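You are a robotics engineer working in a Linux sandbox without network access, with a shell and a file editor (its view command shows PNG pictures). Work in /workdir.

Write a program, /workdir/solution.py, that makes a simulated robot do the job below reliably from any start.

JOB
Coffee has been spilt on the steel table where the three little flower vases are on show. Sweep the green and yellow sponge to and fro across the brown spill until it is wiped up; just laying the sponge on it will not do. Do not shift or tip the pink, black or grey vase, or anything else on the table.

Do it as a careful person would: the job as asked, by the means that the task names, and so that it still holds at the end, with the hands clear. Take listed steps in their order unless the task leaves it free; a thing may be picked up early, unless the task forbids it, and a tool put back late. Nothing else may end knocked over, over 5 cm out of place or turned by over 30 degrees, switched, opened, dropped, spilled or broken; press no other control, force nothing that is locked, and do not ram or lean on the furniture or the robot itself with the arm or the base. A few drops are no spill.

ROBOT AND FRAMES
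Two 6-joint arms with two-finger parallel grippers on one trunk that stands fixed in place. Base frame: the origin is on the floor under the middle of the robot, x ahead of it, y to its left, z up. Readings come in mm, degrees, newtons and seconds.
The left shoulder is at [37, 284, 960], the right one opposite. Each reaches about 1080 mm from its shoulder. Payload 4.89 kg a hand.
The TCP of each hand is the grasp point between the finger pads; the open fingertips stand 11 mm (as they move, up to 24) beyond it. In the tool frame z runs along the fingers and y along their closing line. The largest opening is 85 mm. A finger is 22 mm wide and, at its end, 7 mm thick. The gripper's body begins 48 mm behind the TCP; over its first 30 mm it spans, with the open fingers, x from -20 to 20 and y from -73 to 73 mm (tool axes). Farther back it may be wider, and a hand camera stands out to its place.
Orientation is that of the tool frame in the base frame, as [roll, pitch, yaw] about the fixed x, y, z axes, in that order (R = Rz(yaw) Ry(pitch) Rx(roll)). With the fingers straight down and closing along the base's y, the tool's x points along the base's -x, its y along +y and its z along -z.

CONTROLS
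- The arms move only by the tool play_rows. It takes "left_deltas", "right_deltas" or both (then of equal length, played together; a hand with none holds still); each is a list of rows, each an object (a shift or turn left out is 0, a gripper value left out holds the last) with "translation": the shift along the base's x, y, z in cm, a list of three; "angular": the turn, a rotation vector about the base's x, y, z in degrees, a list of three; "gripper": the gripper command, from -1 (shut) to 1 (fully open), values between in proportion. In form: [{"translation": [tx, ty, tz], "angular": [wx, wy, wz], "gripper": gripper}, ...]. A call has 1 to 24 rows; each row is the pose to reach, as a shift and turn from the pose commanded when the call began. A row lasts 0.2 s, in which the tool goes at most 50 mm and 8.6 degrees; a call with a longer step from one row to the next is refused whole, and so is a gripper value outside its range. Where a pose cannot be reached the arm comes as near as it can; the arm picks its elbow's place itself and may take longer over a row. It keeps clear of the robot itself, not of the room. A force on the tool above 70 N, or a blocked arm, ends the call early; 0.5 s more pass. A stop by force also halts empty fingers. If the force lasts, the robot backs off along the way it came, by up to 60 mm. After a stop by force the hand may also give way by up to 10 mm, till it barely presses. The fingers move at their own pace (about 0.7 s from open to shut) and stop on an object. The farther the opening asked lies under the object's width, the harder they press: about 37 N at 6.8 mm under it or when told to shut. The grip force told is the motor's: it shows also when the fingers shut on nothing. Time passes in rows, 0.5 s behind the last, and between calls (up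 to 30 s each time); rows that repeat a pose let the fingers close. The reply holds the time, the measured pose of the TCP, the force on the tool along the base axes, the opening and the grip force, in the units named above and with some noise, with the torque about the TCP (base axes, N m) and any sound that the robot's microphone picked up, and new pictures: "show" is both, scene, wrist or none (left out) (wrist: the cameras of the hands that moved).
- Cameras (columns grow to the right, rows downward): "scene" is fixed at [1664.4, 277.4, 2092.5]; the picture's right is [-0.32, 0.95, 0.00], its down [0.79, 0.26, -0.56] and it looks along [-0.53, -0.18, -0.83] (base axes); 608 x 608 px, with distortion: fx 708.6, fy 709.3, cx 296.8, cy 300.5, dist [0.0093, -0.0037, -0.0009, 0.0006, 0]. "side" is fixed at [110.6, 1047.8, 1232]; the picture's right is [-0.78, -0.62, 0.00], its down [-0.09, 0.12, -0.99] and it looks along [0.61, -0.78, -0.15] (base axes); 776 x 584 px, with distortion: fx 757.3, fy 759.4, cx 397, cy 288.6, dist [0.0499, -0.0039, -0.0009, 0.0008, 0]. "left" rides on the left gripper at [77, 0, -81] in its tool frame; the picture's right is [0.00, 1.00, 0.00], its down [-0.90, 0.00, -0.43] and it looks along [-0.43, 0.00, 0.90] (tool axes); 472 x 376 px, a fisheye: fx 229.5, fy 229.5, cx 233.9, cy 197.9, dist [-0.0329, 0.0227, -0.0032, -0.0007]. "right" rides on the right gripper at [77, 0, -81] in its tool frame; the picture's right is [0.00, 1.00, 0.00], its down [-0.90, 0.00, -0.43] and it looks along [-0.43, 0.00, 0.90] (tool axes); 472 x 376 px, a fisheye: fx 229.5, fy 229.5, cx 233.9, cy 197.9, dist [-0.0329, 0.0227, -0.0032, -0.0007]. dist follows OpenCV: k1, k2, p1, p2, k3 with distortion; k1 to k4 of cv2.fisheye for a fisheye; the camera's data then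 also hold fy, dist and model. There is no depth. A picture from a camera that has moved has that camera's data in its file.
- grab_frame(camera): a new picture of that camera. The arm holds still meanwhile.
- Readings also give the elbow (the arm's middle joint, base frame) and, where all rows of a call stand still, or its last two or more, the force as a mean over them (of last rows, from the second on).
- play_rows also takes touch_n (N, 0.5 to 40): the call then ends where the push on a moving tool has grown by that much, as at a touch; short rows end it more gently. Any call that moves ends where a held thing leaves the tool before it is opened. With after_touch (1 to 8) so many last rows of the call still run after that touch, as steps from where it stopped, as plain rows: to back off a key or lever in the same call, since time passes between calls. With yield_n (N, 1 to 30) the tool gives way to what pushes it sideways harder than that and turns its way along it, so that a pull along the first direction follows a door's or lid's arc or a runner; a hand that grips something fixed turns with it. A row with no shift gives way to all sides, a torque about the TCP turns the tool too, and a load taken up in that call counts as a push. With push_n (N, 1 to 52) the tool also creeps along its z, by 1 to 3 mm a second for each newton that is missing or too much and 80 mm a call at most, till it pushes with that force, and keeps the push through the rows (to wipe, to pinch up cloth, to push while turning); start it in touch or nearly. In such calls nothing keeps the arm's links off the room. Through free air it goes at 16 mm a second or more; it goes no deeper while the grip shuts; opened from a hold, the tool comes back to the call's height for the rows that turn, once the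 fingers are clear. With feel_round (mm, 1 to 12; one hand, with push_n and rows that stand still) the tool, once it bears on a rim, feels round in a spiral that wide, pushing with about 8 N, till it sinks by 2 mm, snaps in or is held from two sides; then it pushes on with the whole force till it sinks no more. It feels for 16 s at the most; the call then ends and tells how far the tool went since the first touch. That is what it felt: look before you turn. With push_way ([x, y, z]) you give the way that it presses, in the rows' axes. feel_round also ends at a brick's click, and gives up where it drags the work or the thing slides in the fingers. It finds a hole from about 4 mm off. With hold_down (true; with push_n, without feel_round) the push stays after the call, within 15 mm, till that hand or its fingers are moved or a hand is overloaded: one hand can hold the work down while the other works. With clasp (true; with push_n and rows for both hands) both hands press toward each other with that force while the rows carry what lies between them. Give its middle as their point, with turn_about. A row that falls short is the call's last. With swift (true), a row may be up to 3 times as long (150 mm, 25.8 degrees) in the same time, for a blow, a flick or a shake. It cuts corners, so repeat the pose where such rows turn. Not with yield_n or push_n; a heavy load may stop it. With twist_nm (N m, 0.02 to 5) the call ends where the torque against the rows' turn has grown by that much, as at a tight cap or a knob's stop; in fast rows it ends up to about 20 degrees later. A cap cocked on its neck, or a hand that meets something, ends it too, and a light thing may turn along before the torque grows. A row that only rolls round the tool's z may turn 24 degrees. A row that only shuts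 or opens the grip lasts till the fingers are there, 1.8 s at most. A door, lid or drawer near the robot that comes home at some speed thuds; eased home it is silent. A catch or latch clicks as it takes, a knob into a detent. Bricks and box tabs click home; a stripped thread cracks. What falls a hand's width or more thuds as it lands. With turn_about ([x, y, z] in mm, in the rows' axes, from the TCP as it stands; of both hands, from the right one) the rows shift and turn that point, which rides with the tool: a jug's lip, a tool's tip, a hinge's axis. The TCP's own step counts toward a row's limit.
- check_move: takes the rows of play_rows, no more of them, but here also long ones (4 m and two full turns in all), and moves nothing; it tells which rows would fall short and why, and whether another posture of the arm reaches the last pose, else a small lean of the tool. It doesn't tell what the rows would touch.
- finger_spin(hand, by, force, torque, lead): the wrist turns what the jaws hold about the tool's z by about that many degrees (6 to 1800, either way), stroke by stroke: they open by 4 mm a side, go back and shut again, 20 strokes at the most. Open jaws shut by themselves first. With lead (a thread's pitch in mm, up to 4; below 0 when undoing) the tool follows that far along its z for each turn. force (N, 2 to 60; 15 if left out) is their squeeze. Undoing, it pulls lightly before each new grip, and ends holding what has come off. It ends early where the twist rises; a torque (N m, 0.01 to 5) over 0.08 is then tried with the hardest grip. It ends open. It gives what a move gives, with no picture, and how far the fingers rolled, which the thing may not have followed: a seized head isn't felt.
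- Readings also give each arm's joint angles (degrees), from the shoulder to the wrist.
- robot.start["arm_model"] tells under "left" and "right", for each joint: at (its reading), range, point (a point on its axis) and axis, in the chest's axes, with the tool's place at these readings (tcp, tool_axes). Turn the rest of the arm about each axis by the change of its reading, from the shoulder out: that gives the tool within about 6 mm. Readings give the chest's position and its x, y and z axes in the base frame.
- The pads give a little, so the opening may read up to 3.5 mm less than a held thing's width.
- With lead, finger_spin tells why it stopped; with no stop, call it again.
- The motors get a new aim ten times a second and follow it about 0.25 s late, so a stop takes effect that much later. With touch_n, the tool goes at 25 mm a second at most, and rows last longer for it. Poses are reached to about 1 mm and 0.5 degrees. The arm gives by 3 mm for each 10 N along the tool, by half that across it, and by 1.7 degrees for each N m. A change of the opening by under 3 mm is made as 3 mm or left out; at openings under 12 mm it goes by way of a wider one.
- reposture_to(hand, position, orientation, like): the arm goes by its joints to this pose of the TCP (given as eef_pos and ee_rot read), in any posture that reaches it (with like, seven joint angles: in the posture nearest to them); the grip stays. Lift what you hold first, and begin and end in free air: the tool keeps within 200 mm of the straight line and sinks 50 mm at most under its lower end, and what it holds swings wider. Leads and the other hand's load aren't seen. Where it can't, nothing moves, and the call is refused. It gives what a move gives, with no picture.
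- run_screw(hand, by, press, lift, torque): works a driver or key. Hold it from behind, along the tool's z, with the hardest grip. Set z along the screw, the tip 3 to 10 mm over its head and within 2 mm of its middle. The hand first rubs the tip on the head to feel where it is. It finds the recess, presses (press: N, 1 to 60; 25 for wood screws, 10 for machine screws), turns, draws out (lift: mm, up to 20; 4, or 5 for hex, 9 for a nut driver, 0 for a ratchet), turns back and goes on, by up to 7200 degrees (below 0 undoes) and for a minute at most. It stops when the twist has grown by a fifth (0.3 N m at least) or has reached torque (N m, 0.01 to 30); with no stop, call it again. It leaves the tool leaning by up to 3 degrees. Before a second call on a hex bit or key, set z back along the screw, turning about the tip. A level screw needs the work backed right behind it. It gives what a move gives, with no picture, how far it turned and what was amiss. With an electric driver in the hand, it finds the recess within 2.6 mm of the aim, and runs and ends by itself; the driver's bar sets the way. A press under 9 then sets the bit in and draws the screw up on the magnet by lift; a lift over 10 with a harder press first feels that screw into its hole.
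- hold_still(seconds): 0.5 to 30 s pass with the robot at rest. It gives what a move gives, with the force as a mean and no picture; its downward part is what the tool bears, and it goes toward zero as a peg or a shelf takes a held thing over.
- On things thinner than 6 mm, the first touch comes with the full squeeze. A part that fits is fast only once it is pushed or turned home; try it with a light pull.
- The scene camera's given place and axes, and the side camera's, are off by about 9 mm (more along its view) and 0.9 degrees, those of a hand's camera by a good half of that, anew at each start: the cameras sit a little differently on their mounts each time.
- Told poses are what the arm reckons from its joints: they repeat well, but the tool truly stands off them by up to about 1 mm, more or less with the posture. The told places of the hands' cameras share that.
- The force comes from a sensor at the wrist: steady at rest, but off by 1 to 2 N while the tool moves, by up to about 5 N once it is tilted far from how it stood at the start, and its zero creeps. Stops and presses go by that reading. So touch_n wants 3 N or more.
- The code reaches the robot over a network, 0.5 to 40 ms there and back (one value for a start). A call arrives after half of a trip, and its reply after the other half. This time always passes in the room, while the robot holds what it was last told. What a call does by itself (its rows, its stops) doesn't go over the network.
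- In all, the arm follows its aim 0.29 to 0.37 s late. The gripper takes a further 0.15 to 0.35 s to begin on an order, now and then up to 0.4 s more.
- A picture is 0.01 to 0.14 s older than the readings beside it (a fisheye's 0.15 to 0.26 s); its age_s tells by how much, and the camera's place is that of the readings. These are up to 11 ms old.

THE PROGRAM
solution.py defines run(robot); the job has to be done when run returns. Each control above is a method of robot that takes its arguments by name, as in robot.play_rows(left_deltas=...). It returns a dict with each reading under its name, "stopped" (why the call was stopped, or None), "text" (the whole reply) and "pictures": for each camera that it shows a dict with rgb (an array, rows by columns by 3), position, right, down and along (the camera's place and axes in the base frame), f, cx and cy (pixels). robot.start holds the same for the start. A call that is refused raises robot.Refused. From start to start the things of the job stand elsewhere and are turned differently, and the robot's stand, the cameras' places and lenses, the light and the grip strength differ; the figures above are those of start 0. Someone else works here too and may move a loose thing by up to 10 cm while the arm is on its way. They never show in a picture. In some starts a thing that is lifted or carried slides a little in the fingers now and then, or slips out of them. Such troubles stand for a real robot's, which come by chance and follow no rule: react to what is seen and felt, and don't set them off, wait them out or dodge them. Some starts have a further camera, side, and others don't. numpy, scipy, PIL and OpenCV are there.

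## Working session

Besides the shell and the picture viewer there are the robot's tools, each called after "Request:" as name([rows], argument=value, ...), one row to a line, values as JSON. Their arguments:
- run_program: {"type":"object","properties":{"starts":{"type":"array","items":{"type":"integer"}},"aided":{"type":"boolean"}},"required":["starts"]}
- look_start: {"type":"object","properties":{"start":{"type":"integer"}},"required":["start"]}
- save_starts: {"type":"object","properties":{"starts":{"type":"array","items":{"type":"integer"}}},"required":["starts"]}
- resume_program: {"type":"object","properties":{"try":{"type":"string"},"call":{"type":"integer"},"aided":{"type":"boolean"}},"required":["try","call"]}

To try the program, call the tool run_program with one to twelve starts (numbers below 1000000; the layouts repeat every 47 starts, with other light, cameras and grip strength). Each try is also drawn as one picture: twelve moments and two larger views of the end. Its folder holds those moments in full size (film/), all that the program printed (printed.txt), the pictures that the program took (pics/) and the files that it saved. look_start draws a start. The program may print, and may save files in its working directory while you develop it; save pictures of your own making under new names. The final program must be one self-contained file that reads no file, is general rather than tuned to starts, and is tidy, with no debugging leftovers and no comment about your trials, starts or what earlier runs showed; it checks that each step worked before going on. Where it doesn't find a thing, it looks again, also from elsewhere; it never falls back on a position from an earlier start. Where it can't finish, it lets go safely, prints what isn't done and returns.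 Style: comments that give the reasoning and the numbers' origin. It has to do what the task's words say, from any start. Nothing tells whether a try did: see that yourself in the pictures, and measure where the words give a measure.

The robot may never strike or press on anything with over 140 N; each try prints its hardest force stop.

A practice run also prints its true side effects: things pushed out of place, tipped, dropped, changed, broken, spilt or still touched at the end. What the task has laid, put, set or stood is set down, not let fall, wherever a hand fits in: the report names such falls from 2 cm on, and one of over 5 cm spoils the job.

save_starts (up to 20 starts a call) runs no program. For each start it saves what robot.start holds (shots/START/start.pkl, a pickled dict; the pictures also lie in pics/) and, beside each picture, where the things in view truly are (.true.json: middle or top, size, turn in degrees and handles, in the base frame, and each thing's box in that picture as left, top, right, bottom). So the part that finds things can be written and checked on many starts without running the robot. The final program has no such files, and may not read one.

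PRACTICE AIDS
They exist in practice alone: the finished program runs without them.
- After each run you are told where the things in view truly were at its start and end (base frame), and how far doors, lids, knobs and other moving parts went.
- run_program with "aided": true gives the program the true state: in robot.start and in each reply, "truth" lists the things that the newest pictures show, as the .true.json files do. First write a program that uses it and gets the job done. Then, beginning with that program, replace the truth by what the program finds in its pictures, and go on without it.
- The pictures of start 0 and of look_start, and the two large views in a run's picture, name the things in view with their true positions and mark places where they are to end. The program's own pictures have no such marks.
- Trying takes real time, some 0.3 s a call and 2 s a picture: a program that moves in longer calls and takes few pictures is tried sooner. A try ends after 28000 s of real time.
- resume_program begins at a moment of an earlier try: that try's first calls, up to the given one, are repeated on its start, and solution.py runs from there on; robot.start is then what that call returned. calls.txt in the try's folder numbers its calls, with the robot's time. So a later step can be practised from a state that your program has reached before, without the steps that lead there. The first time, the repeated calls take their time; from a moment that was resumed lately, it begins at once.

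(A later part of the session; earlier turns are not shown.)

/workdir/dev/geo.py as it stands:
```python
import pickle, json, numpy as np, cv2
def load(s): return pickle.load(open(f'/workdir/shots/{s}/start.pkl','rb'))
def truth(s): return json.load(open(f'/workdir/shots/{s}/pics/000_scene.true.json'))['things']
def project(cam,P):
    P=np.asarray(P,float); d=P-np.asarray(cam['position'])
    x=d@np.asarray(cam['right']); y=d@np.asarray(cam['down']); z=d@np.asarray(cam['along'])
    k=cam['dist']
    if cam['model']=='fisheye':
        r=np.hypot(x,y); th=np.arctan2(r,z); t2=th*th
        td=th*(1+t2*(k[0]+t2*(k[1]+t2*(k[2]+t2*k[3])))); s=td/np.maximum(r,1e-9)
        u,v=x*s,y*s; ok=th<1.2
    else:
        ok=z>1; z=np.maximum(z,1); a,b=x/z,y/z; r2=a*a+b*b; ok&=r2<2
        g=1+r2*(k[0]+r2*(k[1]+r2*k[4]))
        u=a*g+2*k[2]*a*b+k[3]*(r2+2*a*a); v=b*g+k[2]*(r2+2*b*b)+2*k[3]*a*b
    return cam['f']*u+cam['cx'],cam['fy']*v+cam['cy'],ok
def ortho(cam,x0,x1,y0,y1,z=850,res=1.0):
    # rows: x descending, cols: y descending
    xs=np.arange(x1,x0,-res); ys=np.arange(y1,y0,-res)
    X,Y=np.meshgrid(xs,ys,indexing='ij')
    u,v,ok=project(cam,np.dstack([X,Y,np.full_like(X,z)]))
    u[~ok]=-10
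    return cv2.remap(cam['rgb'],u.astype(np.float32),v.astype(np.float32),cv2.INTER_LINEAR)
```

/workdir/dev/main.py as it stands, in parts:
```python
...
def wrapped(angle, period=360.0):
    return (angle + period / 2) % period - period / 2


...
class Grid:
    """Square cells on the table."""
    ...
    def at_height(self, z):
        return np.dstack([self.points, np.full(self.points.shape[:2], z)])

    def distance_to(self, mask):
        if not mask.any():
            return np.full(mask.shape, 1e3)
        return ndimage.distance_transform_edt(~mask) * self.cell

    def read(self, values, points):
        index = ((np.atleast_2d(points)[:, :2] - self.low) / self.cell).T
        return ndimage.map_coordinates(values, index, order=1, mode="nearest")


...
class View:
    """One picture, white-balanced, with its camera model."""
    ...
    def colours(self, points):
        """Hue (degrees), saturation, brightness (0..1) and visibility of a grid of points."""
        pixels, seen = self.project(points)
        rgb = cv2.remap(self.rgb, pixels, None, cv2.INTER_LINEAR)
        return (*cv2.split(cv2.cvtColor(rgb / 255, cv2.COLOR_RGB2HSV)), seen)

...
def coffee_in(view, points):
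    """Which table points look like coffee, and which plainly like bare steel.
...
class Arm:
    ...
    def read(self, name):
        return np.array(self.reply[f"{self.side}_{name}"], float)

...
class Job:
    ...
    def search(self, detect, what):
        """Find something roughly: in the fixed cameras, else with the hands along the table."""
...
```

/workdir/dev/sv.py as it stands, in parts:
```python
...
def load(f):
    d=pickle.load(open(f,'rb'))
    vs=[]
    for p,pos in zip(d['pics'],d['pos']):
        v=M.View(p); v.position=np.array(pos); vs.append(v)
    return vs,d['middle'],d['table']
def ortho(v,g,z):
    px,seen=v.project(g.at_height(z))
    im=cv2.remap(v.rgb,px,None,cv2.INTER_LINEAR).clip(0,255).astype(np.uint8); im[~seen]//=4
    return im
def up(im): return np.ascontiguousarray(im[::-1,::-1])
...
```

Request:
run_program(starts=[71,72,73,74,75,76,77,78,79,80,81,82])

```text
start 71: the program ran to its end; ended at 21 s after 14 calls; force stops 0; side effects: sponge was laid on the spill, not wiped over it; picture: runs/009_start71/film.png
truly, at the start (base frame, mm): sponge middle [773.0, 156.0, 866.0]; bud vase middle [1033.0, 250.0, 917.0], turned 0.0 degrees; bud vase middle [1277.0, 170.0, 892.0], turned 0.0 degrees; bud vase middle [1296.0, 380.0, 925.0], turned 0.0 degrees
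truly, at the end (base frame, mm): sponge middle [773.0, 156.0, 866.0]; bud vase middle [1033.0, 250.0, 917.0], turned 0.0 degrees; bud vase middle [1277.0, 170.0, 892.0], turned 0.0 degrees; bud vase middle [1296.0, 380.0, 925.0], turned 0.0 degrees; saucepan lid middle [900.0, 567.0, 965.0], turned 90.0 degrees

start 72: the program ran to its end; ended at 23 s after 14 calls; force stops 0; side effects: sponge was laid on the spill, not wiped over it; picture: runs/009_start72/film.png
truly, at the start (base frame, mm): sponge middle [792.0, -161.0, 866.0]; bud vase middle [1083.0, 250.0, 917.0], turned 0.0 degrees; bud vase middle [1327.0, 170.0, 892.0], turned 0.0 degrees; bud vase middle [1346.0, 380.0, 925.0], turned 0.0 degrees
truly, at the end (base frame, mm): sponge middle [792.0, -161.0, 866.0]; bud vase middle [1083.0, 250.0, 917.0], turned 0.0 degrees; bud vase middle [1327.0, 170.0, 892.0], turned 0.0 degrees; bud vase middle [1346.0, 380.0, 925.0], turned 0.0 degrees

start 73: the program ran to its end; ended at 24 s after 14 calls; force stops 0; side effects: sponge was laid on the spill, not wiped over it; picture: runs/009_start73/film.png
truly, at the start (base frame, mm): sponge middle [858.0, -46.0, 866.0]; bud vase middle [1133.0, 250.0, 917.0], turned 0.0 degrees; bud vase middle [1377.0, 170.0, 892.0], turned 0.0 degrees; bud vase middle [1396.0, 380.0, 925.0], turned 0.0 degrees
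truly, at the end (base frame, mm): sponge middle [858.0, -46.0, 866.0]; bud vase middle [1133.0, 250.0, 917.0], turned 0.0 degrees; bud vase middle [1377.0, 170.0, 892.0], turned 0.0 degrees; bud vase middle [1396.0, 380.0, 925.0], turned 0.0 degrees

start 74: the program ran to its end; ended at 24 s after 14 calls; force stops 0; side effects: sponge was laid on the spill, not wiped over it; picture: runs/009_start74/film.png
truly, at the start (base frame, mm): sponge middle [759.0, 109.0, 866.0]; bud vase middle [1033.0, 200.0, 917.0], turned 0.0 degrees; bud vase middle [1277.0, 120.0, 892.0], turned 0.0 degrees; bud vase middle [1296.0, 330.0, 925.0], turned 0.0 degrees
truly, at the end (base frame, mm): sponge middle [759.0, 109.0, 866.0]; bud vase middle [1033.0, 200.0, 917.0], turned 0.0 degrees; bud vase middle [1277.0, 120.0, 892.0], turned 0.0 degrees; bud vase middle [1296.0, 330.0, 925.0], turned 0.0 degrees; saucepan lid middle [900.0, 517.0, 965.0], turned 90.0 degrees

start 75: the program ran to its end; ended at 22 s after 14 calls; force stops 0; side effects: sponge was laid on the spill, not wiped over it; picture: runs/009_start75/film.png
truly, at the start (base frame, mm): sponge middle [1019.0, -64.0, 866.0]; bud vase middle [1083.0, 250.0, 917.0], turned 0.0 degrees; bud vase middle [1327.0, 170.0, 892.0], turned 0.0 degrees; bud vase middle [1346.0, 380.0, 925.0], turned 0.0 degrees
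truly, at the end (base frame, mm): sponge middle [1019.0, -64.0, 866.0]; bud vase middle [1083.0, 250.0, 917.0], turned 0.0 degrees; bud vase middle [1327.0, 170.0, 892.0], turned 0.0 degrees; bud vase middle [1346.0, 380.0, 925.0], turned 0.0 degrees

start 76: the program ran to its end; ended at 21 s after 14 calls; force stops 0; side effects: sponge was laid on the spill, not wiped over it; picture: runs/009_start76/film.png
truly, at the start (base frame, mm): sponge middle [834.0, -16.0, 866.0]; bud vase middle [1083.0, 200.0, 917.0], turned 0.0 degrees; bud vase middle [1327.0, 120.0, 892.0], turned 0.0 degrees; bud vase middle [1346.0, 330.0, 925.0], turned 0.0 degrees
truly, at the end (base frame, mm): sponge middle [834.0, -16.0, 866.0]; bud vase middle [1083.0, 200.0, 917.0], turned 0.0 degrees; bud vase middle [1327.0, 120.0, 892.0], turned 0.0 degrees; bud vase middle [1346.0, 330.0, 925.0], turned 0.0 degrees

start 77: the program ran to its end; ended at 21 s after 14 calls; force stops 0; side effects: sponge was laid on the spill, not wiped over it; picture: runs/009_start77/film.png
truly, at the start (base frame, mm): sponge middle [836.0, -60.0, 866.0]; bud vase middle [1133.0, 200.0, 917.0], turned 0.0 degrees; bud vase middle [1377.0, 120.0, 892.0], turned 0.0 degrees; bud vase middle [1396.0, 330.0, 925.0], turned 0.0 degrees
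truly, at the end (base frame, mm): sponge middle [836.0, -60.0, 866.0]; bud vase middle [1133.0, 200.0, 917.0], turned 0.0 degrees; bud vase middle [1377.0, 120.0, 892.0], turned 0.0 degrees; bud vase middle [1396.0, 330.0, 925.0], turned 0.0 degrees

start 78: the program ran to its end; ended at 21 s after 14 calls; force stops 0; side effects: sponge was laid on the spill, not wiped over it; picture: runs/009_start78/film.png
truly, at the start (base frame, mm): sponge middle [1010.0, -177.0, 866.0]; bud vase middle [1083.0, 200.0, 917.0], turned 0.0 degrees; bud vase middle [1327.0, 120.0, 892.0], turned 0.0 degrees; bud vase middle [1346.0, 330.0, 925.0], turned 0.0 degrees
truly, at the end (base frame, mm): sponge middle [1010.0, -177.0, 866.0]; bud vase middle [1083.0, 200.0, 917.0], turned 0.0 degrees; bud vase middle [1327.0, 120.0, 892.0], turned 0.0 degrees; bud vase middle [1346.0, 330.0, 925.0], turned 0.0 degrees

start 79: the program ran to its end; ended at 23 s after 14 calls; force stops 0; side effects: sponge was laid on the spill, not wiped over it; picture: runs/009_start79/film.png
truly, at the start (base frame, mm): sponge middle [760.0, 29.0, 866.0]; bud vase middle [1133.0, 200.0, 917.0], turned 0.0 degrees; bud vase middle [1377.0, 120.0, 892.0], turned 0.0 degrees; bud vase middle [1396.0, 330.0, 925.0], turned 0.0 degrees
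truly, at the end (base frame, mm): sponge middle [760.0, 29.0, 866.0]; bud vase middle [1133.0, 200.0, 917.0], turned 0.0 degrees; bud vase middle [1377.0, 120.0, 892.0], turned 0.0 degrees; bud vase middle [1396.0, 330.0, 925.0], turned 0.0 degrees

start 80: the program ran to its end; ended at 20 s after 14 calls; force stops 0; side effects: sponge was laid on the spill, not wiped over it; picture: runs/009_start80/film.png
truly, at the start (base frame, mm): sponge middle [720.0, -140.0, 866.0]; bud vase middle [1033.0, 200.0, 917.0], turned 0.0 degrees; bud vase middle [1277.0, 120.0, 892.0], turned 0.0 degrees; bud vase middle [1296.0, 330.0, 925.0], turned 0.0 degrees
truly, at the end (base frame, mm): sponge middle [720.0, -140.0, 866.0]; bud vase middle [1033.0, 200.0, 917.0], turned 0.0 degrees; bud vase middle [1277.0, 120.0, 892.0], turned 0.0 degrees; bud vase middle [1296.0, 330.0, 925.0], turned 0.0 degrees; saucepan lid middle [900.0, 517.0, 965.0], turned 90.0 degrees

start 81: the program ran to its end; ended at 21 s after 14 calls; force stops 0; side effects: sponge was laid on the spill, not wiped over it; picture: runs/009_start81/film.png
truly, at the start (base frame, mm): sponge middle [740.0, -154.0, 866.0]; bud vase middle [1033.0, 200.0, 917.0], turned 0.0 degrees; bud vase middle [1277.0, 120.0, 892.0], turned 0.0 degrees; bud vase middle [1296.0, 330.0, 925.0], turned 0.0 degrees
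truly, at the end (base frame, mm): sponge middle [740.0, -154.0, 866.0]; bud vase middle [1033.0, 200.0, 917.0], turned 0.0 degrees; bud vase middle [1277.0, 120.0, 892.0], turned 0.0 degrees; bud vase middle [1296.0, 330.0, 925.0], turned 0.0 degrees; saucepan lid middle [900.0, 517.0, 965.0], turned 90.0 degrees

start 82: the program ran to its end; ended at 22 s after 14 calls; force stops 0; side effects: sponge was laid on the spill, not wiped over it; picture: runs/009_start82/film.png
truly, at the start (base frame, mm): sponge middle [987.0, -14.0, 866.0]; bud vase middle [1083.0, 250.0, 917.0], turned 0.0 degrees; bud vase middle [1327.0, 170.0, 892.0], turned 0.0 degrees; bud vase middle [1346.0, 380.0, 925.0], turned 0.0 degrees; saucepan lid middle [950.0, 567.0, 965.0], turned 90.0 degrees; saucepan middle [950.0, 650.0, 899.0], turned 90.0 degrees
truly, at the end (base frame, mm): sponge middle [987.0, -14.0, 866.0]; bud vase middle [1083.0, 250.0, 917.0], turned 0.0 degrees; bud vase middle [1327.0, 170.0, 892.0], turned 0.0 degrees; bud vase middle [1346.0, 380.0, 925.0], turned 0.0 degrees
```

```bash
cd /workdir; ls runs | tr '\n' ' '; ls runs/*/views.pkl | wc -l
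```

```text
004_start15 005_start15 006_start1 006_start31 006_start37 006_start9 007_start47 007_start48 007_start49 007_start50 007_start51 007_start52 007_start53 007_start54 007_start55 007_start56 007_start57 007_start58 008_start59 008_start60 008_start61 008_start62 008_start63 008_start64 008_start65 008_start66 008_start67 008_start68 008_start69 008_start70 009_start71 009_start72 009_start73 009_start74 009_start75 009_start76 009_start77 009_start78 009_start79 009_start80 009_start81 009_start82 36
```

```bash
cd /workdir; cat > dev/vw.py <<'EOF'
import sys,pickle,glob,json,numpy as np,cv2,re
sys.path.insert(0,'/workdir/dev')
import main as M
from sv import ortho,up
from PIL import Image
def V_of(s):
    th=json.load(open(f'/workdir/shots/{s%47}/pics/000_scene.true.json'))['things']
    vs=[t for t in th if 'vase' in json.dumps(t)]
    c=[np.array(t.get('middle',t.get('top'))) for t in vs]
    return min(c,key=lambda p:p[0])[:2]
def data():
    out={}
    for f in sorted(glob.glob('/workdir/runs/*/views.pkl')):
        s=int(re.search(r'start(\d+)',f).group(1)); out[s]=f
    return out
def get(s):
    d=pickle.load(open(data()[s],'rb')); return [M.View(p) for p in d['pics']],d['middle']
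if __name__=='__main__':
    rows=[]
    for s in map(int,sys.argv[2:]):
        vs,mid=get(s); V=V_of(s)
        g=M.Grid(V+(-330,-330),V+(120,120),1.5)
        t=[]
        for v in vs:
            im=ortho(v,g,850); b,_=M.coffee_in(v,g.at_height(850))
            cs,_=cv2.findContours(b.astype(np.uint8),cv2.RETR_LIST,cv2.CHAIN_APPROX_NONE)
            cv2.drawContours(im,cs,-1,(0,255,0),1); cv2.circle(im,(220,220),21,(0,255,255),1)
            t.append(up(im))
        cv2.putText(t[0],str(s),(5,20),0,0.7,(255,255,0),2)
        rows.append(np.hstack(t))
    Image.fromarray(np.vstack(rows)).save(sys.argv[1])
EOF
python dev/vw.py /tmp/a.png 47 48 51 55 60
```

```text
Traceback (most recent call last):
  File "/workdir/dev/vw.py", line 21, in <module>
    vs,mid=get(s); V=V_of(s)
                     ~~~~^^^
  File "/workdir/dev/vw.py", line 10, in V_of
    return min(c,key=lambda p:p[0])[:2]
           ~~~^^^^^^^^^^^^^^^^^^^^^
  File "/workdir/dev/vw.py", line 10, in <lambda>
    return min(c,key=lambda p:p[0])[:2]
                              ~^^^
IndexError: too many indices for array: array is 0-dimensional, but 1 were indexed
```

View /tmp/a.png

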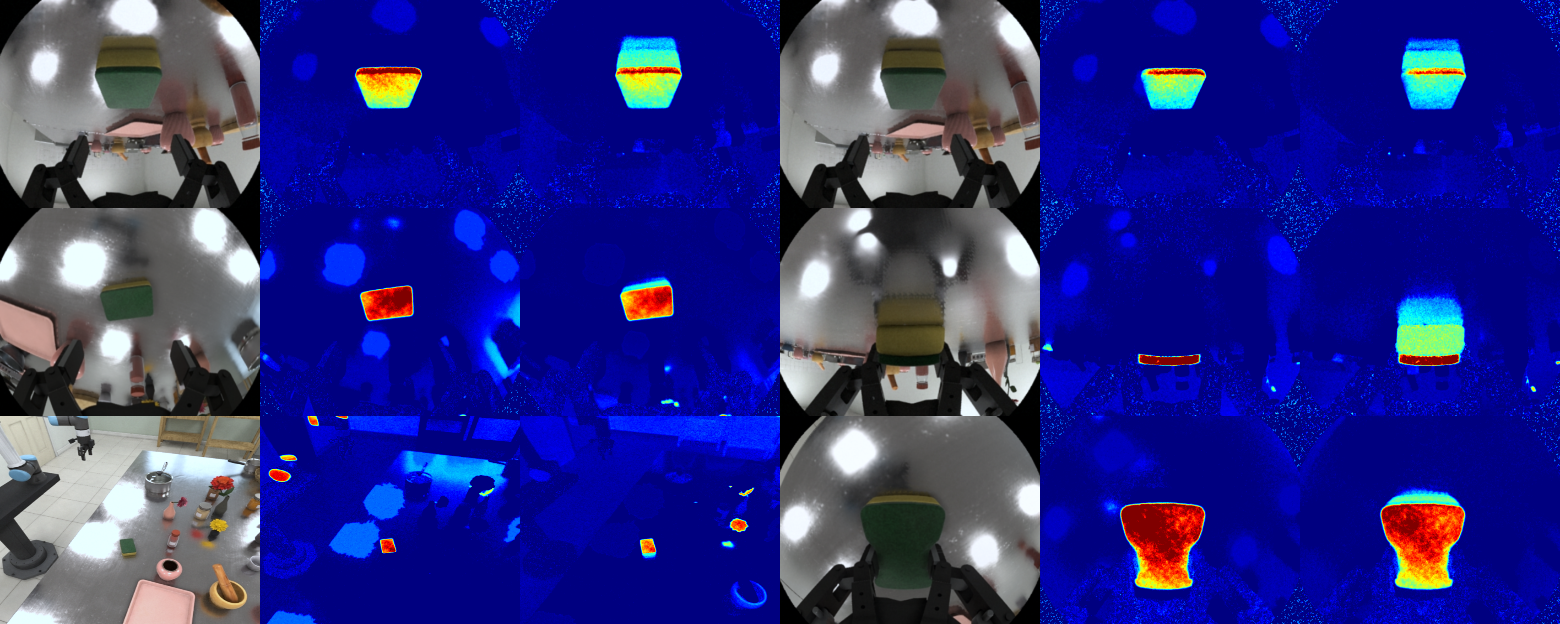

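```bash
cd /workdir; head -c 700 shots/0/pics/000_scene.true.json; echo; sed -n 1,14p dev/kin0.py
```

```text
{"time_s": 0.0, "things": [{"name": "sponge", "centre": [750.0, -270.0, 866.0], "corners": [[776.0, -223.0, 853.0], [696.0, -264.0, 853.0], [724.0, -317.0, 853.0], [804.0, -276.0, 879.0]], "top_z": 882.0, "box": [170, 202, 202, 244]}, {"name": "bud vase", "centre": [1033.0, 200.0, 917.0], "size": [62.0, 62.0, 135.0], "yaw": 0.0, "tilt": 0, "foot_top_z": [850.0, 985.0], "box": [335, 353, 368, 405]}, {"name": "bud vase", "centre": [1277.0, 120.0, 892.0], "size": [44.0, 44.0, 85.0], "yaw": 0.0, "tilt": 0, "foot_top_z": [850.0, 935.0], "box": [258, 485, 283, 505]}, {"name": "bud vase", "centre": [1296.0, 330.0, 925.0], "size": [62.0, 62.0, 150.0], "yaw": 0.0, "tilt": 0, "foot_top_z": [850.0, 100
from geo import *
from scipy.spatial.transform import Rotation as Rot
def ik(side,p,R):
    s=1 if side=='left' else -1
    M=np.diag([1,s,1.]); p=M@p; Z=M@R[:,2]; X=M@R[:,0]
    w=p-242*Z-np.array([60,420,960.])
    r=np.sqrt(w[0]**2+w[1]**2-134**2); h=np.arctan2(w[1],w[0])+np.arctan2(134,r)
    e=np.array([np.cos(h),np.sin(h),0]); l=np.array([-e[1],e[0],0])
    a=np.cross(Z,l); a/=np.linalg.norm(a)
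    u,v=r-100*a@e,w[2]-100*a[2]; D=np.hypot(u,v)
    q7=np.degrees(np.arctan2(np.cross(a,-X)@(-Z),a@-X))
    return D,q7,v+960
def tool(yaw,pitch,camup,lean=0):
    # fingers point down and, by pitch, toward yaw
```

```bash
cd /workdir; sed -i "s/c=\[np.array(t.get('middle',t.get('top'))) for t in vs\]/c=[np.array(t['centre']) for t in vs]/" dev/vw.py; python dev/vw.py /tmp/a.png 47 48 51 55 60
```

```text
(no output)
```

View /tmp/a.png

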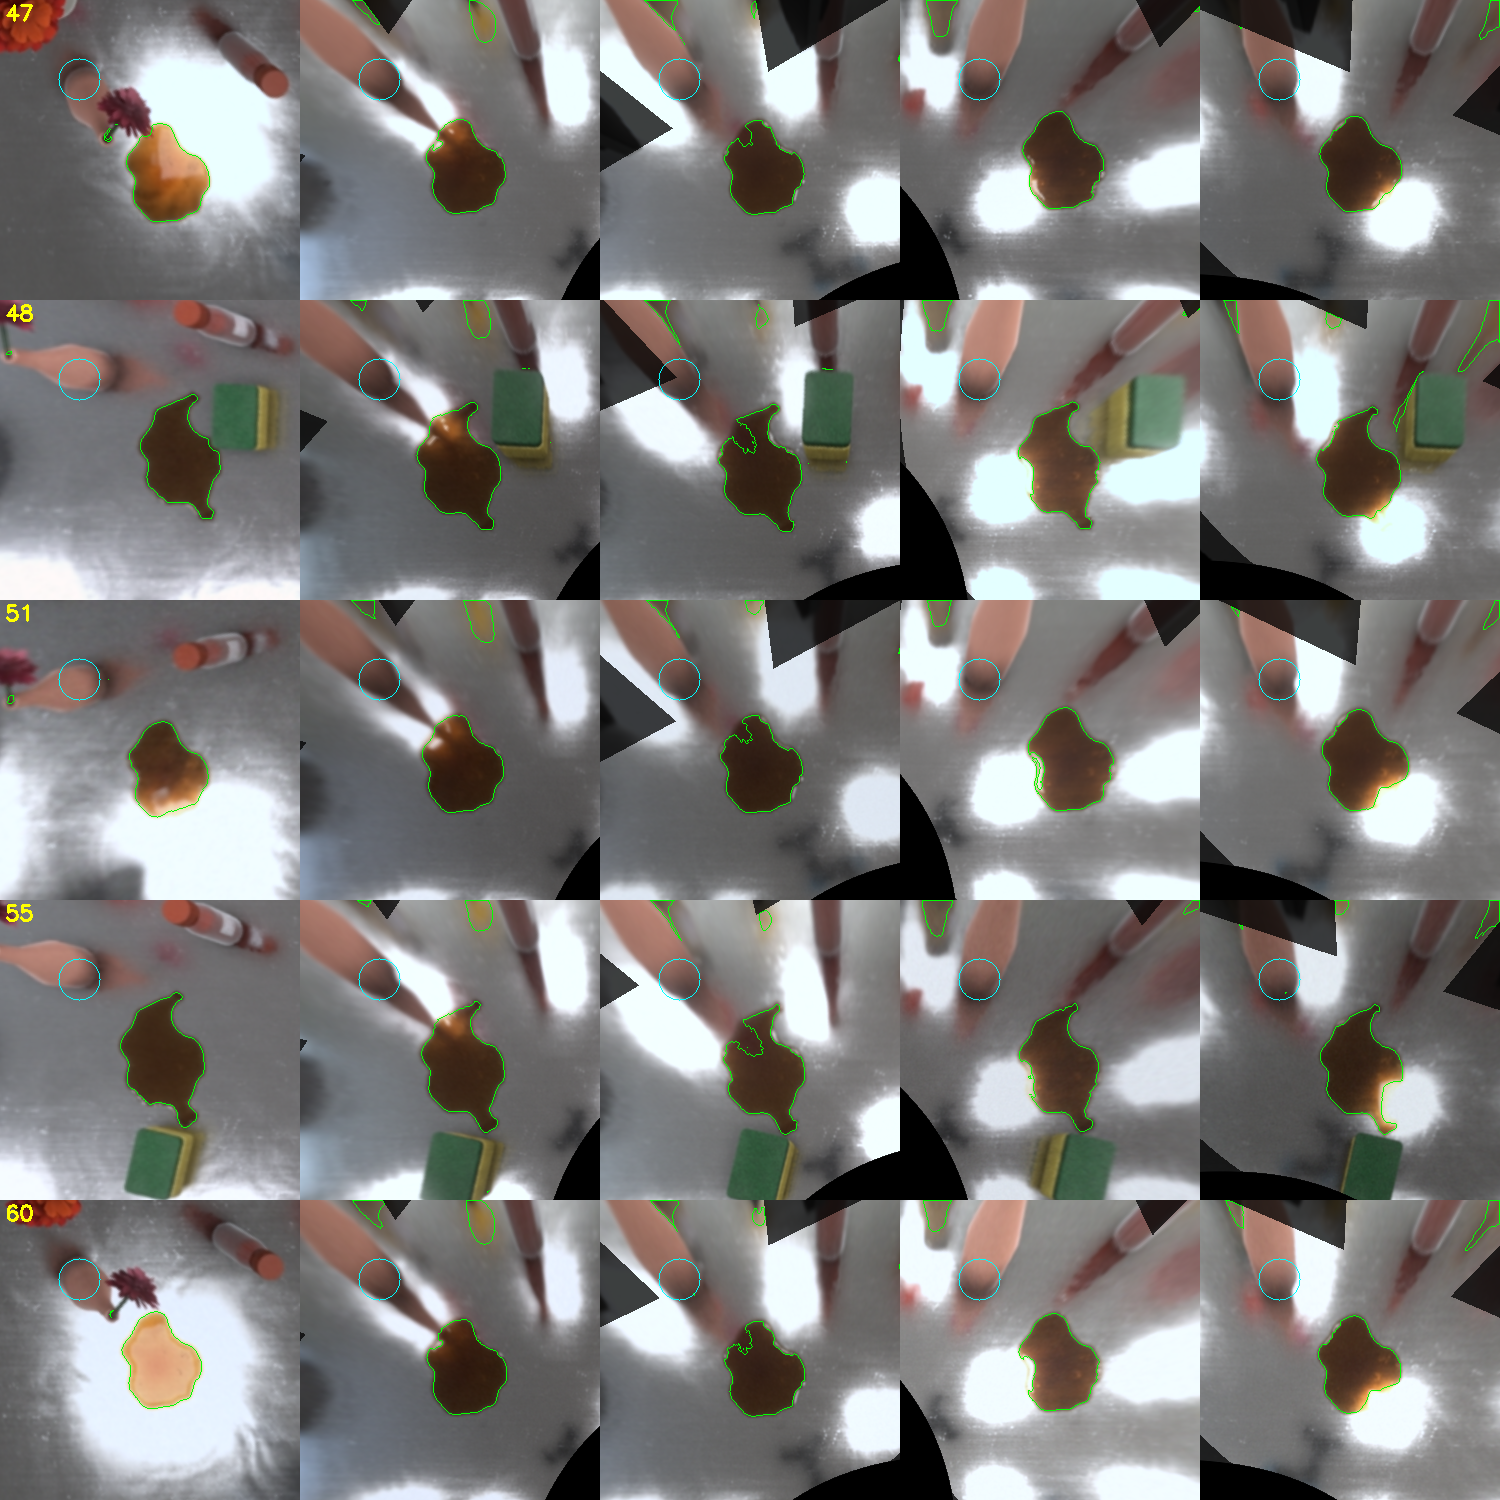

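```bash
cd /workdir; cat > dev/t2.py <<'EOF'
from vw import *
from scipy import ndimage
import itertools
D=data()
res={}
ims=[]
for s in D:
    vs,mid=get(s); V=V_of(s)
    g=M.Grid(V+(-450,-800),V+(200,420),4.0)
    col=[];see=[]
    for v in vs[1:]:
        c=[];se=[]
        for h in range(10,125,10):
            hue,sat,val,seen=v.colours(g.at_height(850+h))
            c.append((sat>0.22)&(val>0.1)&((hue<19)|(hue>190))); se.append(seen)
        col.append(c);see.append(se)
    col=np.array(col);see=np.array(see)
    br=[M.coffee_in(v,g.at_height(850))[0] for v in vs[1:]]
    cof=np.sum(br,0)>=2; l,n=ndimage.label(cof); cof=l==np.bincount(l.ravel())[1:].argmax()+1
    dc=g.distance_to(cof)
    for combo in [(0,2),(0,2,3),(0,1,2,3)]:
        c=col[list(combo)];se=see[list(combo)]
        lev=((c|~se).all(0)&(se.sum(0)>=2)).sum(0)
        if combo==(0,2,3):
            im=cv2.applyColorMap((lev*21).astype(np.uint8),cv2.COLORMAP_JET)[...,::-1].copy(); im[cof]=(150,90,0)
            for o,r in(((0,0),31),((58,-220),22),((70,-415),45),((-133,317),90)):
                p=(V+o-g.low)/4; cv2.circle(im,(int(p[1]),int(p[0])),int(r/4),(255,255,255),1)
            im=up(im); cv2.putText(im,str(s),(5,150),0,0.6,(255,255,0),2); ims.append(im)
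        for thr in(2,3,4):
            th=(lev>=thr)&(dc>8); l,n=ndimage.label(th); th&=np.bincount(l.ravel())[l]*16>=150
            room=g.distance_to(th)
            a=np.radians(np.arange(90,271,15)); circ=np.c_[np.cos(a),np.sin(a)]
            r=[g.read(room,V+o+rr*circ).max() for o,rr in(((0,0),31),((58,-220),22),((70,-415),45))]
            res.setdefault((combo,thr),[]).append(r+[room[cof].min()])
for k,r in res.items():
    r=np.array(r); print(k,'vase',np.percentile(r[:,0],[50,100]).round(),'bottle',np.percentile(r[:,1],[50,90,100]).round(),'pot',np.percentile(r[:,2],[50,90,100]).round(),'room',np.percentile(r[:,3],[0,10,50]).round())
Image.fromarray(np.vstack([np.hstack(ims[i:i+5]) for i in range(0,35,5)])).save('/tmp/a.png')
EOF
cd dev; python t2.py
```

```text
((0, 2), 2) vase [ 7. 16.] bottle [14. 27. 93.] pot [ 57.  76. 228.] room [ 9.  9. 73.]
((0, 2), 3) vase [ 7. 18.] bottle [23. 81. 96.] pot [ 60.  81. 228.] room [ 9.  9. 73.]
((0, 2), 4) vase [ 8. 18.] bottle [27. 83. 97.] pot [ 64.  89. 228.] room [ 9.  9. 75.]
((0, 2, 3), 2) vase [ 7. 16.] bottle [10. 14. 18.] pot [ 55.  76. 228.] room [11. 46. 74.]
((0, 2, 3), 3) vase [ 8. 18.] bottle [11. 15. 18.] pot [ 60.  81. 228.] room [54. 71. 77.]
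((0, 2, 3), 4) vase [10. 18.] bottle [11. 15. 22.] pot [ 64.  89. 232.] room [59. 72. 77.]
((0, 1, 2, 3), 2) vase [ 7. 16.] bottle [10. 14. 18.] pot [ 1.  6. 52.] room [11. 70. 77.]
((0, 1, 2, 3), 3) vase [ 9. 18.] bottle [11. 15. 18.] pot [ 2.  8. 59.] room [66. 72. 79.]
((0, 1, 2, 3), 4) vase [10. 18.] bottle [11. 15. 22.] pot [ 3. 11. 67.] room [68. 73. 79.]
```

View /tmp/a.png

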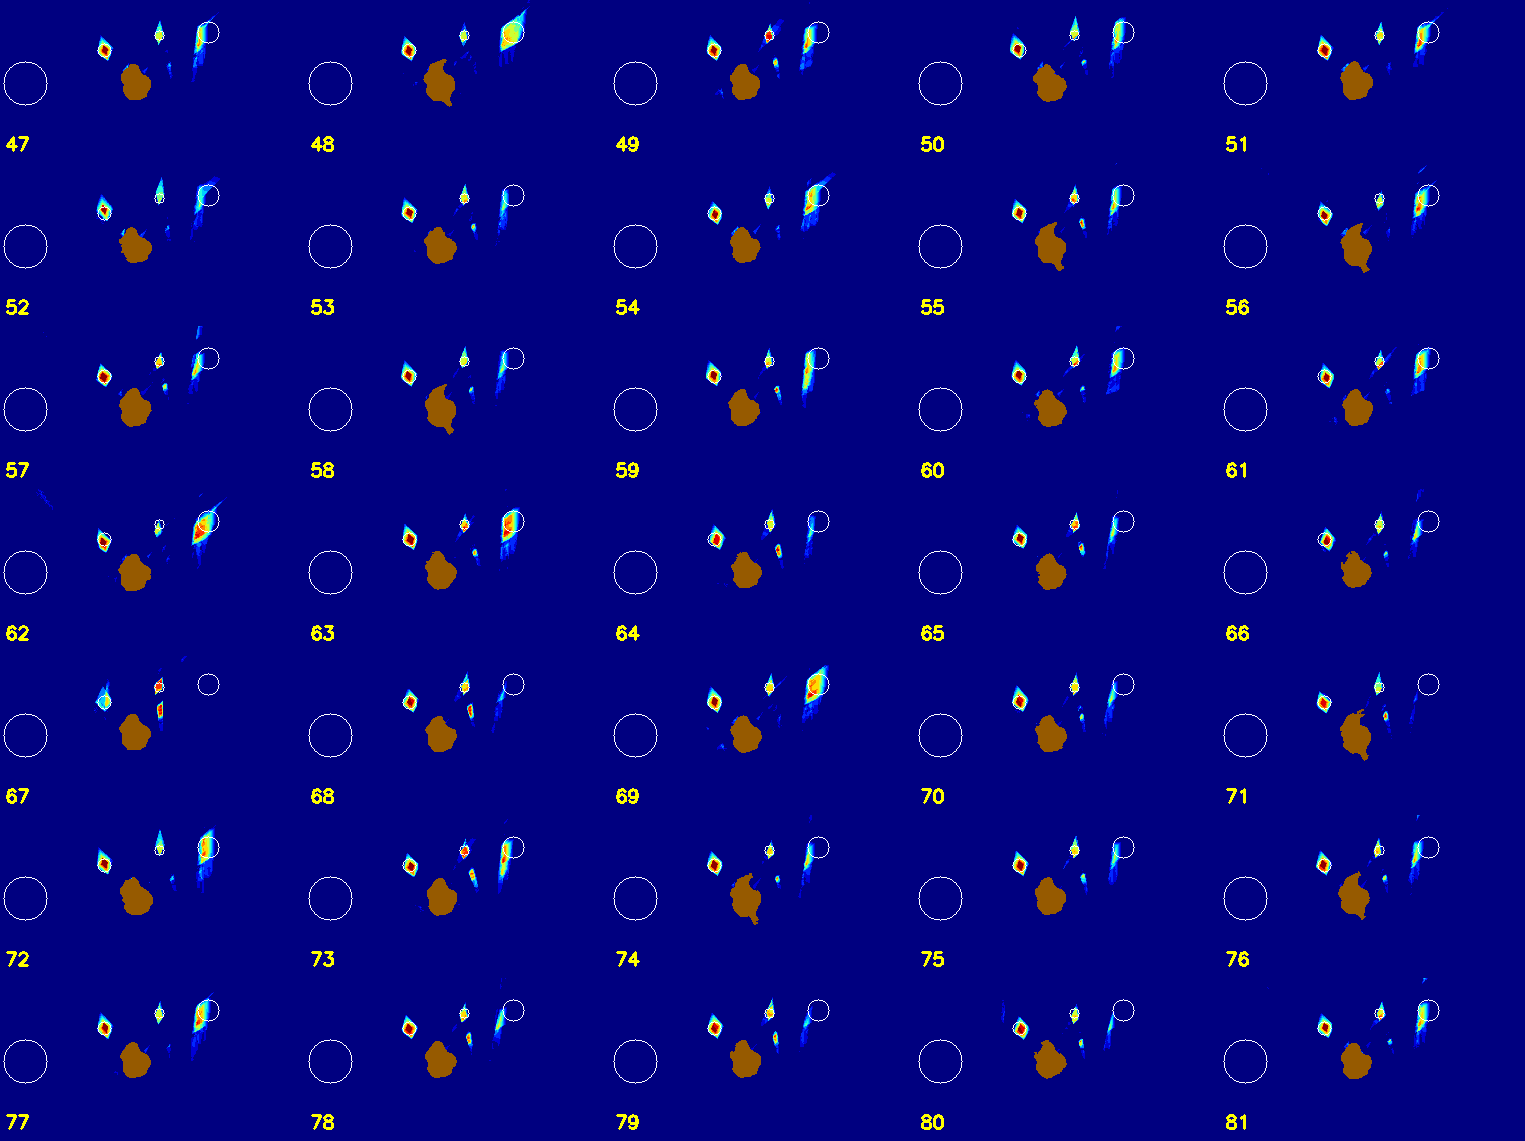

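```bash
cd /workdir/dev; python vw.py /tmp/a.png 67 52 62 64 ; python - <<'EOF'
from vw import *
for s in data():
    vs,mid=get(s); V=V_of(s)
    o=f'{s}'
    for v in vs:
        P=np.array([[[*V,850+h] for h in (45,55,65)]],float)
        h,sa,va,se=v.colours(P)
        C=np.array([[[V[0]-130+dx,V[1]-120+dy,850] for dx,dy in((0,0),(-20,0),(0,20))]],float)
        h2,s2,v2,_=v.colours(C)
        o+=' | %3.0f %.2f ; %3.0f %.2f %.2f'%(np.median(M.wrapped(h)),np.median(sa),np.median(h2),np.median(s2),np.median(v2))
    print(o)
EOF
```

```text
47 |  12 0.37 ;  24 0.79 0.59 |  13 0.38 ;  19 0.63 0.23 |  14 0.36 ;  19 0.55 0.21 |  13 0.36 ;  17 0.45 0.26 |  14 0.38 ;  19 0.51 0.20
48 |   8 0.22 ;  24 0.58 0.25 |  13 0.39 ;  23 0.67 0.20 |  13 0.37 ;  21 0.57 0.20 |  14 0.36 ;  20 0.45 0.36 |  14 0.37 ;  22 0.56 0.23
49 |  12 0.37 ;  20 0.65 0.29 |  13 0.38 ;  18 0.65 0.18 |  13 0.38 ;  14 0.53 0.17 |  13 0.36 ;  13 0.38 0.31 |  13 0.37 ;  16 0.45 0.24
50 |  12 0.37 ;  18 0.62 0.25 |  14 0.38 ;  17 0.62 0.18 |  14 0.37 ;  18 0.53 0.20 |  14 0.36 ;  17 0.54 0.31 |  14 0.37 ;  20 0.52 0.20
51 |  12 0.37 ;  20 0.61 0.30 |  14 0.39 ;  21 0.69 0.19 |  14 0.37 ;  20 0.58 0.18 |  13 0.35 ;  18 0.43 0.32 |  14 0.37 ;  20 0.51 0.25
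52 |  12 0.37 ;  20 0.53 0.24 |  13 0.37 ;  18 0.61 0.29 |  13 0.37 ;  18 0.55 0.18 |  14 0.36 ;  13 0.39 0.28 |  13 0.27 ;  17 0.45 0.23
53 |  13 0.38 ;  15 0.50 0.22 |  13 0.40 ;  21 0.65 0.18 |  14 0.37 ;  15 0.51 0.20 |  13 0.36 ;  15 0.47 0.25 |  14 0.38 ;  19 0.53 0.18
54 |  14 0.36 ;  18 0.55 0.22 |  13 0.38 ;  19 0.67 0.22 |  14 0.36 ;  19 0.55 0.21 |  14 0.35 ;  16 0.43 0.29 |  14 0.36 ;  20 0.50 0.24
55 |  13 0.35 ;  25 0.62 0.24 |  13 0.37 ;  24 0.60 0.23 |  13 0.36 ;  21 0.51 0.26 |  13 0.37 ;  22 0.46 0.28 |  13 0.37 ;  21 0.59 0.20
56 |  13 0.35 ;  24 0.61 0.24 |  13 0.38 ;  24 0.70 0.22 |  14 0.37 ;  23 0.57 0.23 |  13 0.36 ;  19 0.44 0.28 |  14 0.38 ;  24 0.59 0.22
57 |  14 0.36 ;  23 0.62 0.24 |  13 0.37 ;  19 0.63 0.21 |  13 0.36 ;  20 0.57 0.21 |  14 0.36 ;  16 0.41 0.26 |  14 0.38 ;  23 0.75 0.28
58 |  12 0.37 ;  25 0.61 0.25 |  13 0.38 ;  24 0.66 0.24 |  15 0.38 ;  23 0.55 0.21 |  14 0.37 ;  23 0.46 0.26 |  14 0.37 ;  24 0.59 0.25
59 |  12 0.35 ;  17 0.59 0.23 |  13 0.37 ;  19 0.64 0.20 |  14 0.37 ;  17 0.55 0.19 |  13 0.37 ;  16 0.47 0.24 |  13 0.37 ;  16 0.48 0.18
60 |  11 0.35 ;  23 0.43 0.88 |  14 0.38 ;  19 0.64 0.18 |  14 0.37 ;  19 0.55 0.20 |  14 0.34 ;  15 0.40 0.37 |  14 0.36 ;  20 0.53 0.27
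61 |  11 0.24 ;  19 0.57 0.27 |  13 0.38 ;  18 0.65 0.21 |  14 0.37 ;  15 0.50 0.20 |  14 0.34 ;  15 0.42 0.35 |  14 0.36 ;  20 0.45 0.26
62 |  13 0.36 ;  22 0.68 0.18 |  13 0.38 ;  19 0.68 0.20 |  13 0.37 ;  17 0.56 0.17 |  13 0.36 ;  17 0.51 0.35 |  12 0.36 ;  19 0.51 0.23
63 |  14 0.36 ;  19 0.49 0.23 |  14 0.39 ;  20 0.65 0.20 |  14 0.39 ;  17 0.53 0.19 |  14 0.36 ;  19 0.54 0.29 |  14 0.38 ;  19 0.53 0.18
64 |  10 0.34 ;  16 0.54 0.42 |  12 0.38 ;  19 0.69 0.19 |  13 0.37 ;  11 0.48 0.17 |  14 0.36 ;  13 0.37 0.31 |  13 0.37 ;  18 0.45 0.24
65 |  10 0.35 ;  16 0.50 0.33 |  13 0.38 ;  20 0.61 0.17 |  13 0.36 ;  17 0.55 0.19 |  13 0.37 ;  14 0.41 0.25 |  13 0.38 ;  21 0.63 0.19
66 |  13 0.35 ;  19 0.57 0.26 |  11 0.38 ;  19 0.65 0.21 |  13 0.36 ;  19 0.52 0.21 |  14 0.35 ;  14 0.36 0.29 |  13 0.37 ;  19 0.53 0.22
67 |  12 0.36 ;  39 0.28 0.96 |  13 0.38 ;  20 0.64 0.18 |  13 0.37 ;  18 0.53 0.21 |  13 0.36 ;  14 0.40 0.29 |  13 0.37 ;  18 0.52 0.27
68 |  11 0.35 ;  27 0.81 0.57 |  13 0.38 ;  20 0.63 0.19 |  14 0.38 ;  19 0.57 0.20 |  13 0.35 ;  18 0.44 0.27 |  13 0.38 ;  23 0.64 0.22
69 |  14 0.36 ;  21 0.54 0.29 |  14 0.39 ;  20 0.70 0.19 |  14 0.39 ;  17 0.58 0.19 |  14 0.36 ;  17 0.48 0.33 |  14 0.37 ;  18 0.49 0.20
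70 |  14 0.37 ;  19 0.57 0.23 |  13 0.39 ;  21 0.65 0.23 |  15 0.37 ;  18 0.49 0.22 |  13 0.36 ;  15 0.41 0.24 |  14 0.38 ;  18 0.51 0.19
71 |  12 0.34 ; 349 0.58 0.49 |  13 0.38 ;  25 0.67 0.21 |  13 0.36 ;  22 0.53 0.22 |  13 0.36 ;  22 0.44 0.26 |  14 0.03 ;  24 0.57 0.22
72 |  13 0.35 ;  22 0.51 0.31 |  13 0.39 ;  17 0.62 0.20 |  15 0.37 ;  19 0.53 0.23 |  13 0.36 ;  20 0.58 0.37 |  13 0.38 ;  19 0.52 0.17
73 |  11 0.37 ;  19 0.57 0.22 |  12 0.39 ;  18 0.67 0.14 |  13 0.38 ;  14 0.52 0.16 |  13 0.36 ;  16 0.44 0.25 |  13 0.38 ;  18 0.53 0.16
74 |  12 0.34 ;  23 0.68 0.60 |  14 0.38 ;  23 0.63 0.21 |  14 0.36 ;  23 0.57 0.22 |  14 0.36 ;  20 0.44 0.31 |  14 0.38 ;  24 0.62 0.22
75 |  15 0.37 ;  18 0.52 0.26 |  13 0.38 ;  19 0.63 0.23 |  15 0.37 ;  18 0.49 0.25 |  14 0.35 ;  15 0.42 0.29 |  14 0.37 ;  19 0.49 0.20
76 |  13 0.35 ;  23 0.63 0.25 |  13 0.38 ;  24 0.68 0.21 |  14 0.37 ;  23 0.51 0.24 |  14 0.36 ;  19 0.41 0.32 |  13 0.07 ;  25 0.58 0.25
77 |  12 0.36 ;  21 0.48 0.84 |  13 0.38 ;  19 0.66 0.24 |  14 0.37 ;  14 0.50 0.22 |  14 0.36 ;  13 0.41 0.29 |  13 0.37 ;  15 0.46 0.20
78 |  12 0.37 ;  22 0.63 0.21 |  13 0.37 ;  20 0.65 0.20 |  13 0.38 ;  19 0.56 0.18 |  14 0.37 ;  15 0.43 0.23 |  13 0.38 ;  22 0.63 0.20
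79 |  14 0.36 ;  22 0.66 0.22 |  14 0.38 ;  19 0.63 0.22 |  14 0.37 ;  16 0.50 0.21 |  13 0.35 ;  15 0.40 0.28 |  14 0.36 ;  20 0.48 0.27
80 |  12 0.36 ;  19 0.60 0.27 |  13 0.38 ;  17 0.65 0.20 |  14 0.37 ;  17 0.54 0.18 |  13 0.36 ;  15 0.41 0.26 |  14 0.33 ;  19 0.54 0.20
81 |   9 0.30 ;  18 0.50 0.30 |  12 0.38 ;  18 0.60 0.19 |  13 0.36 ;  19 0.58 0.18 |  13 0.36 ;  15 0.45 0.29 |  14 0.37 ;  18 0.56 0.17
82 |  13 0.36 ; 350 0.60 0.35 |  13 0.38 ;  20 0.74 0.37 |  15 0.37 ;  15 0.46 0.22 |  13 0.35 ;  17 0.42 0.28 |  14 0.36 ;  18 0.50 0.23
```

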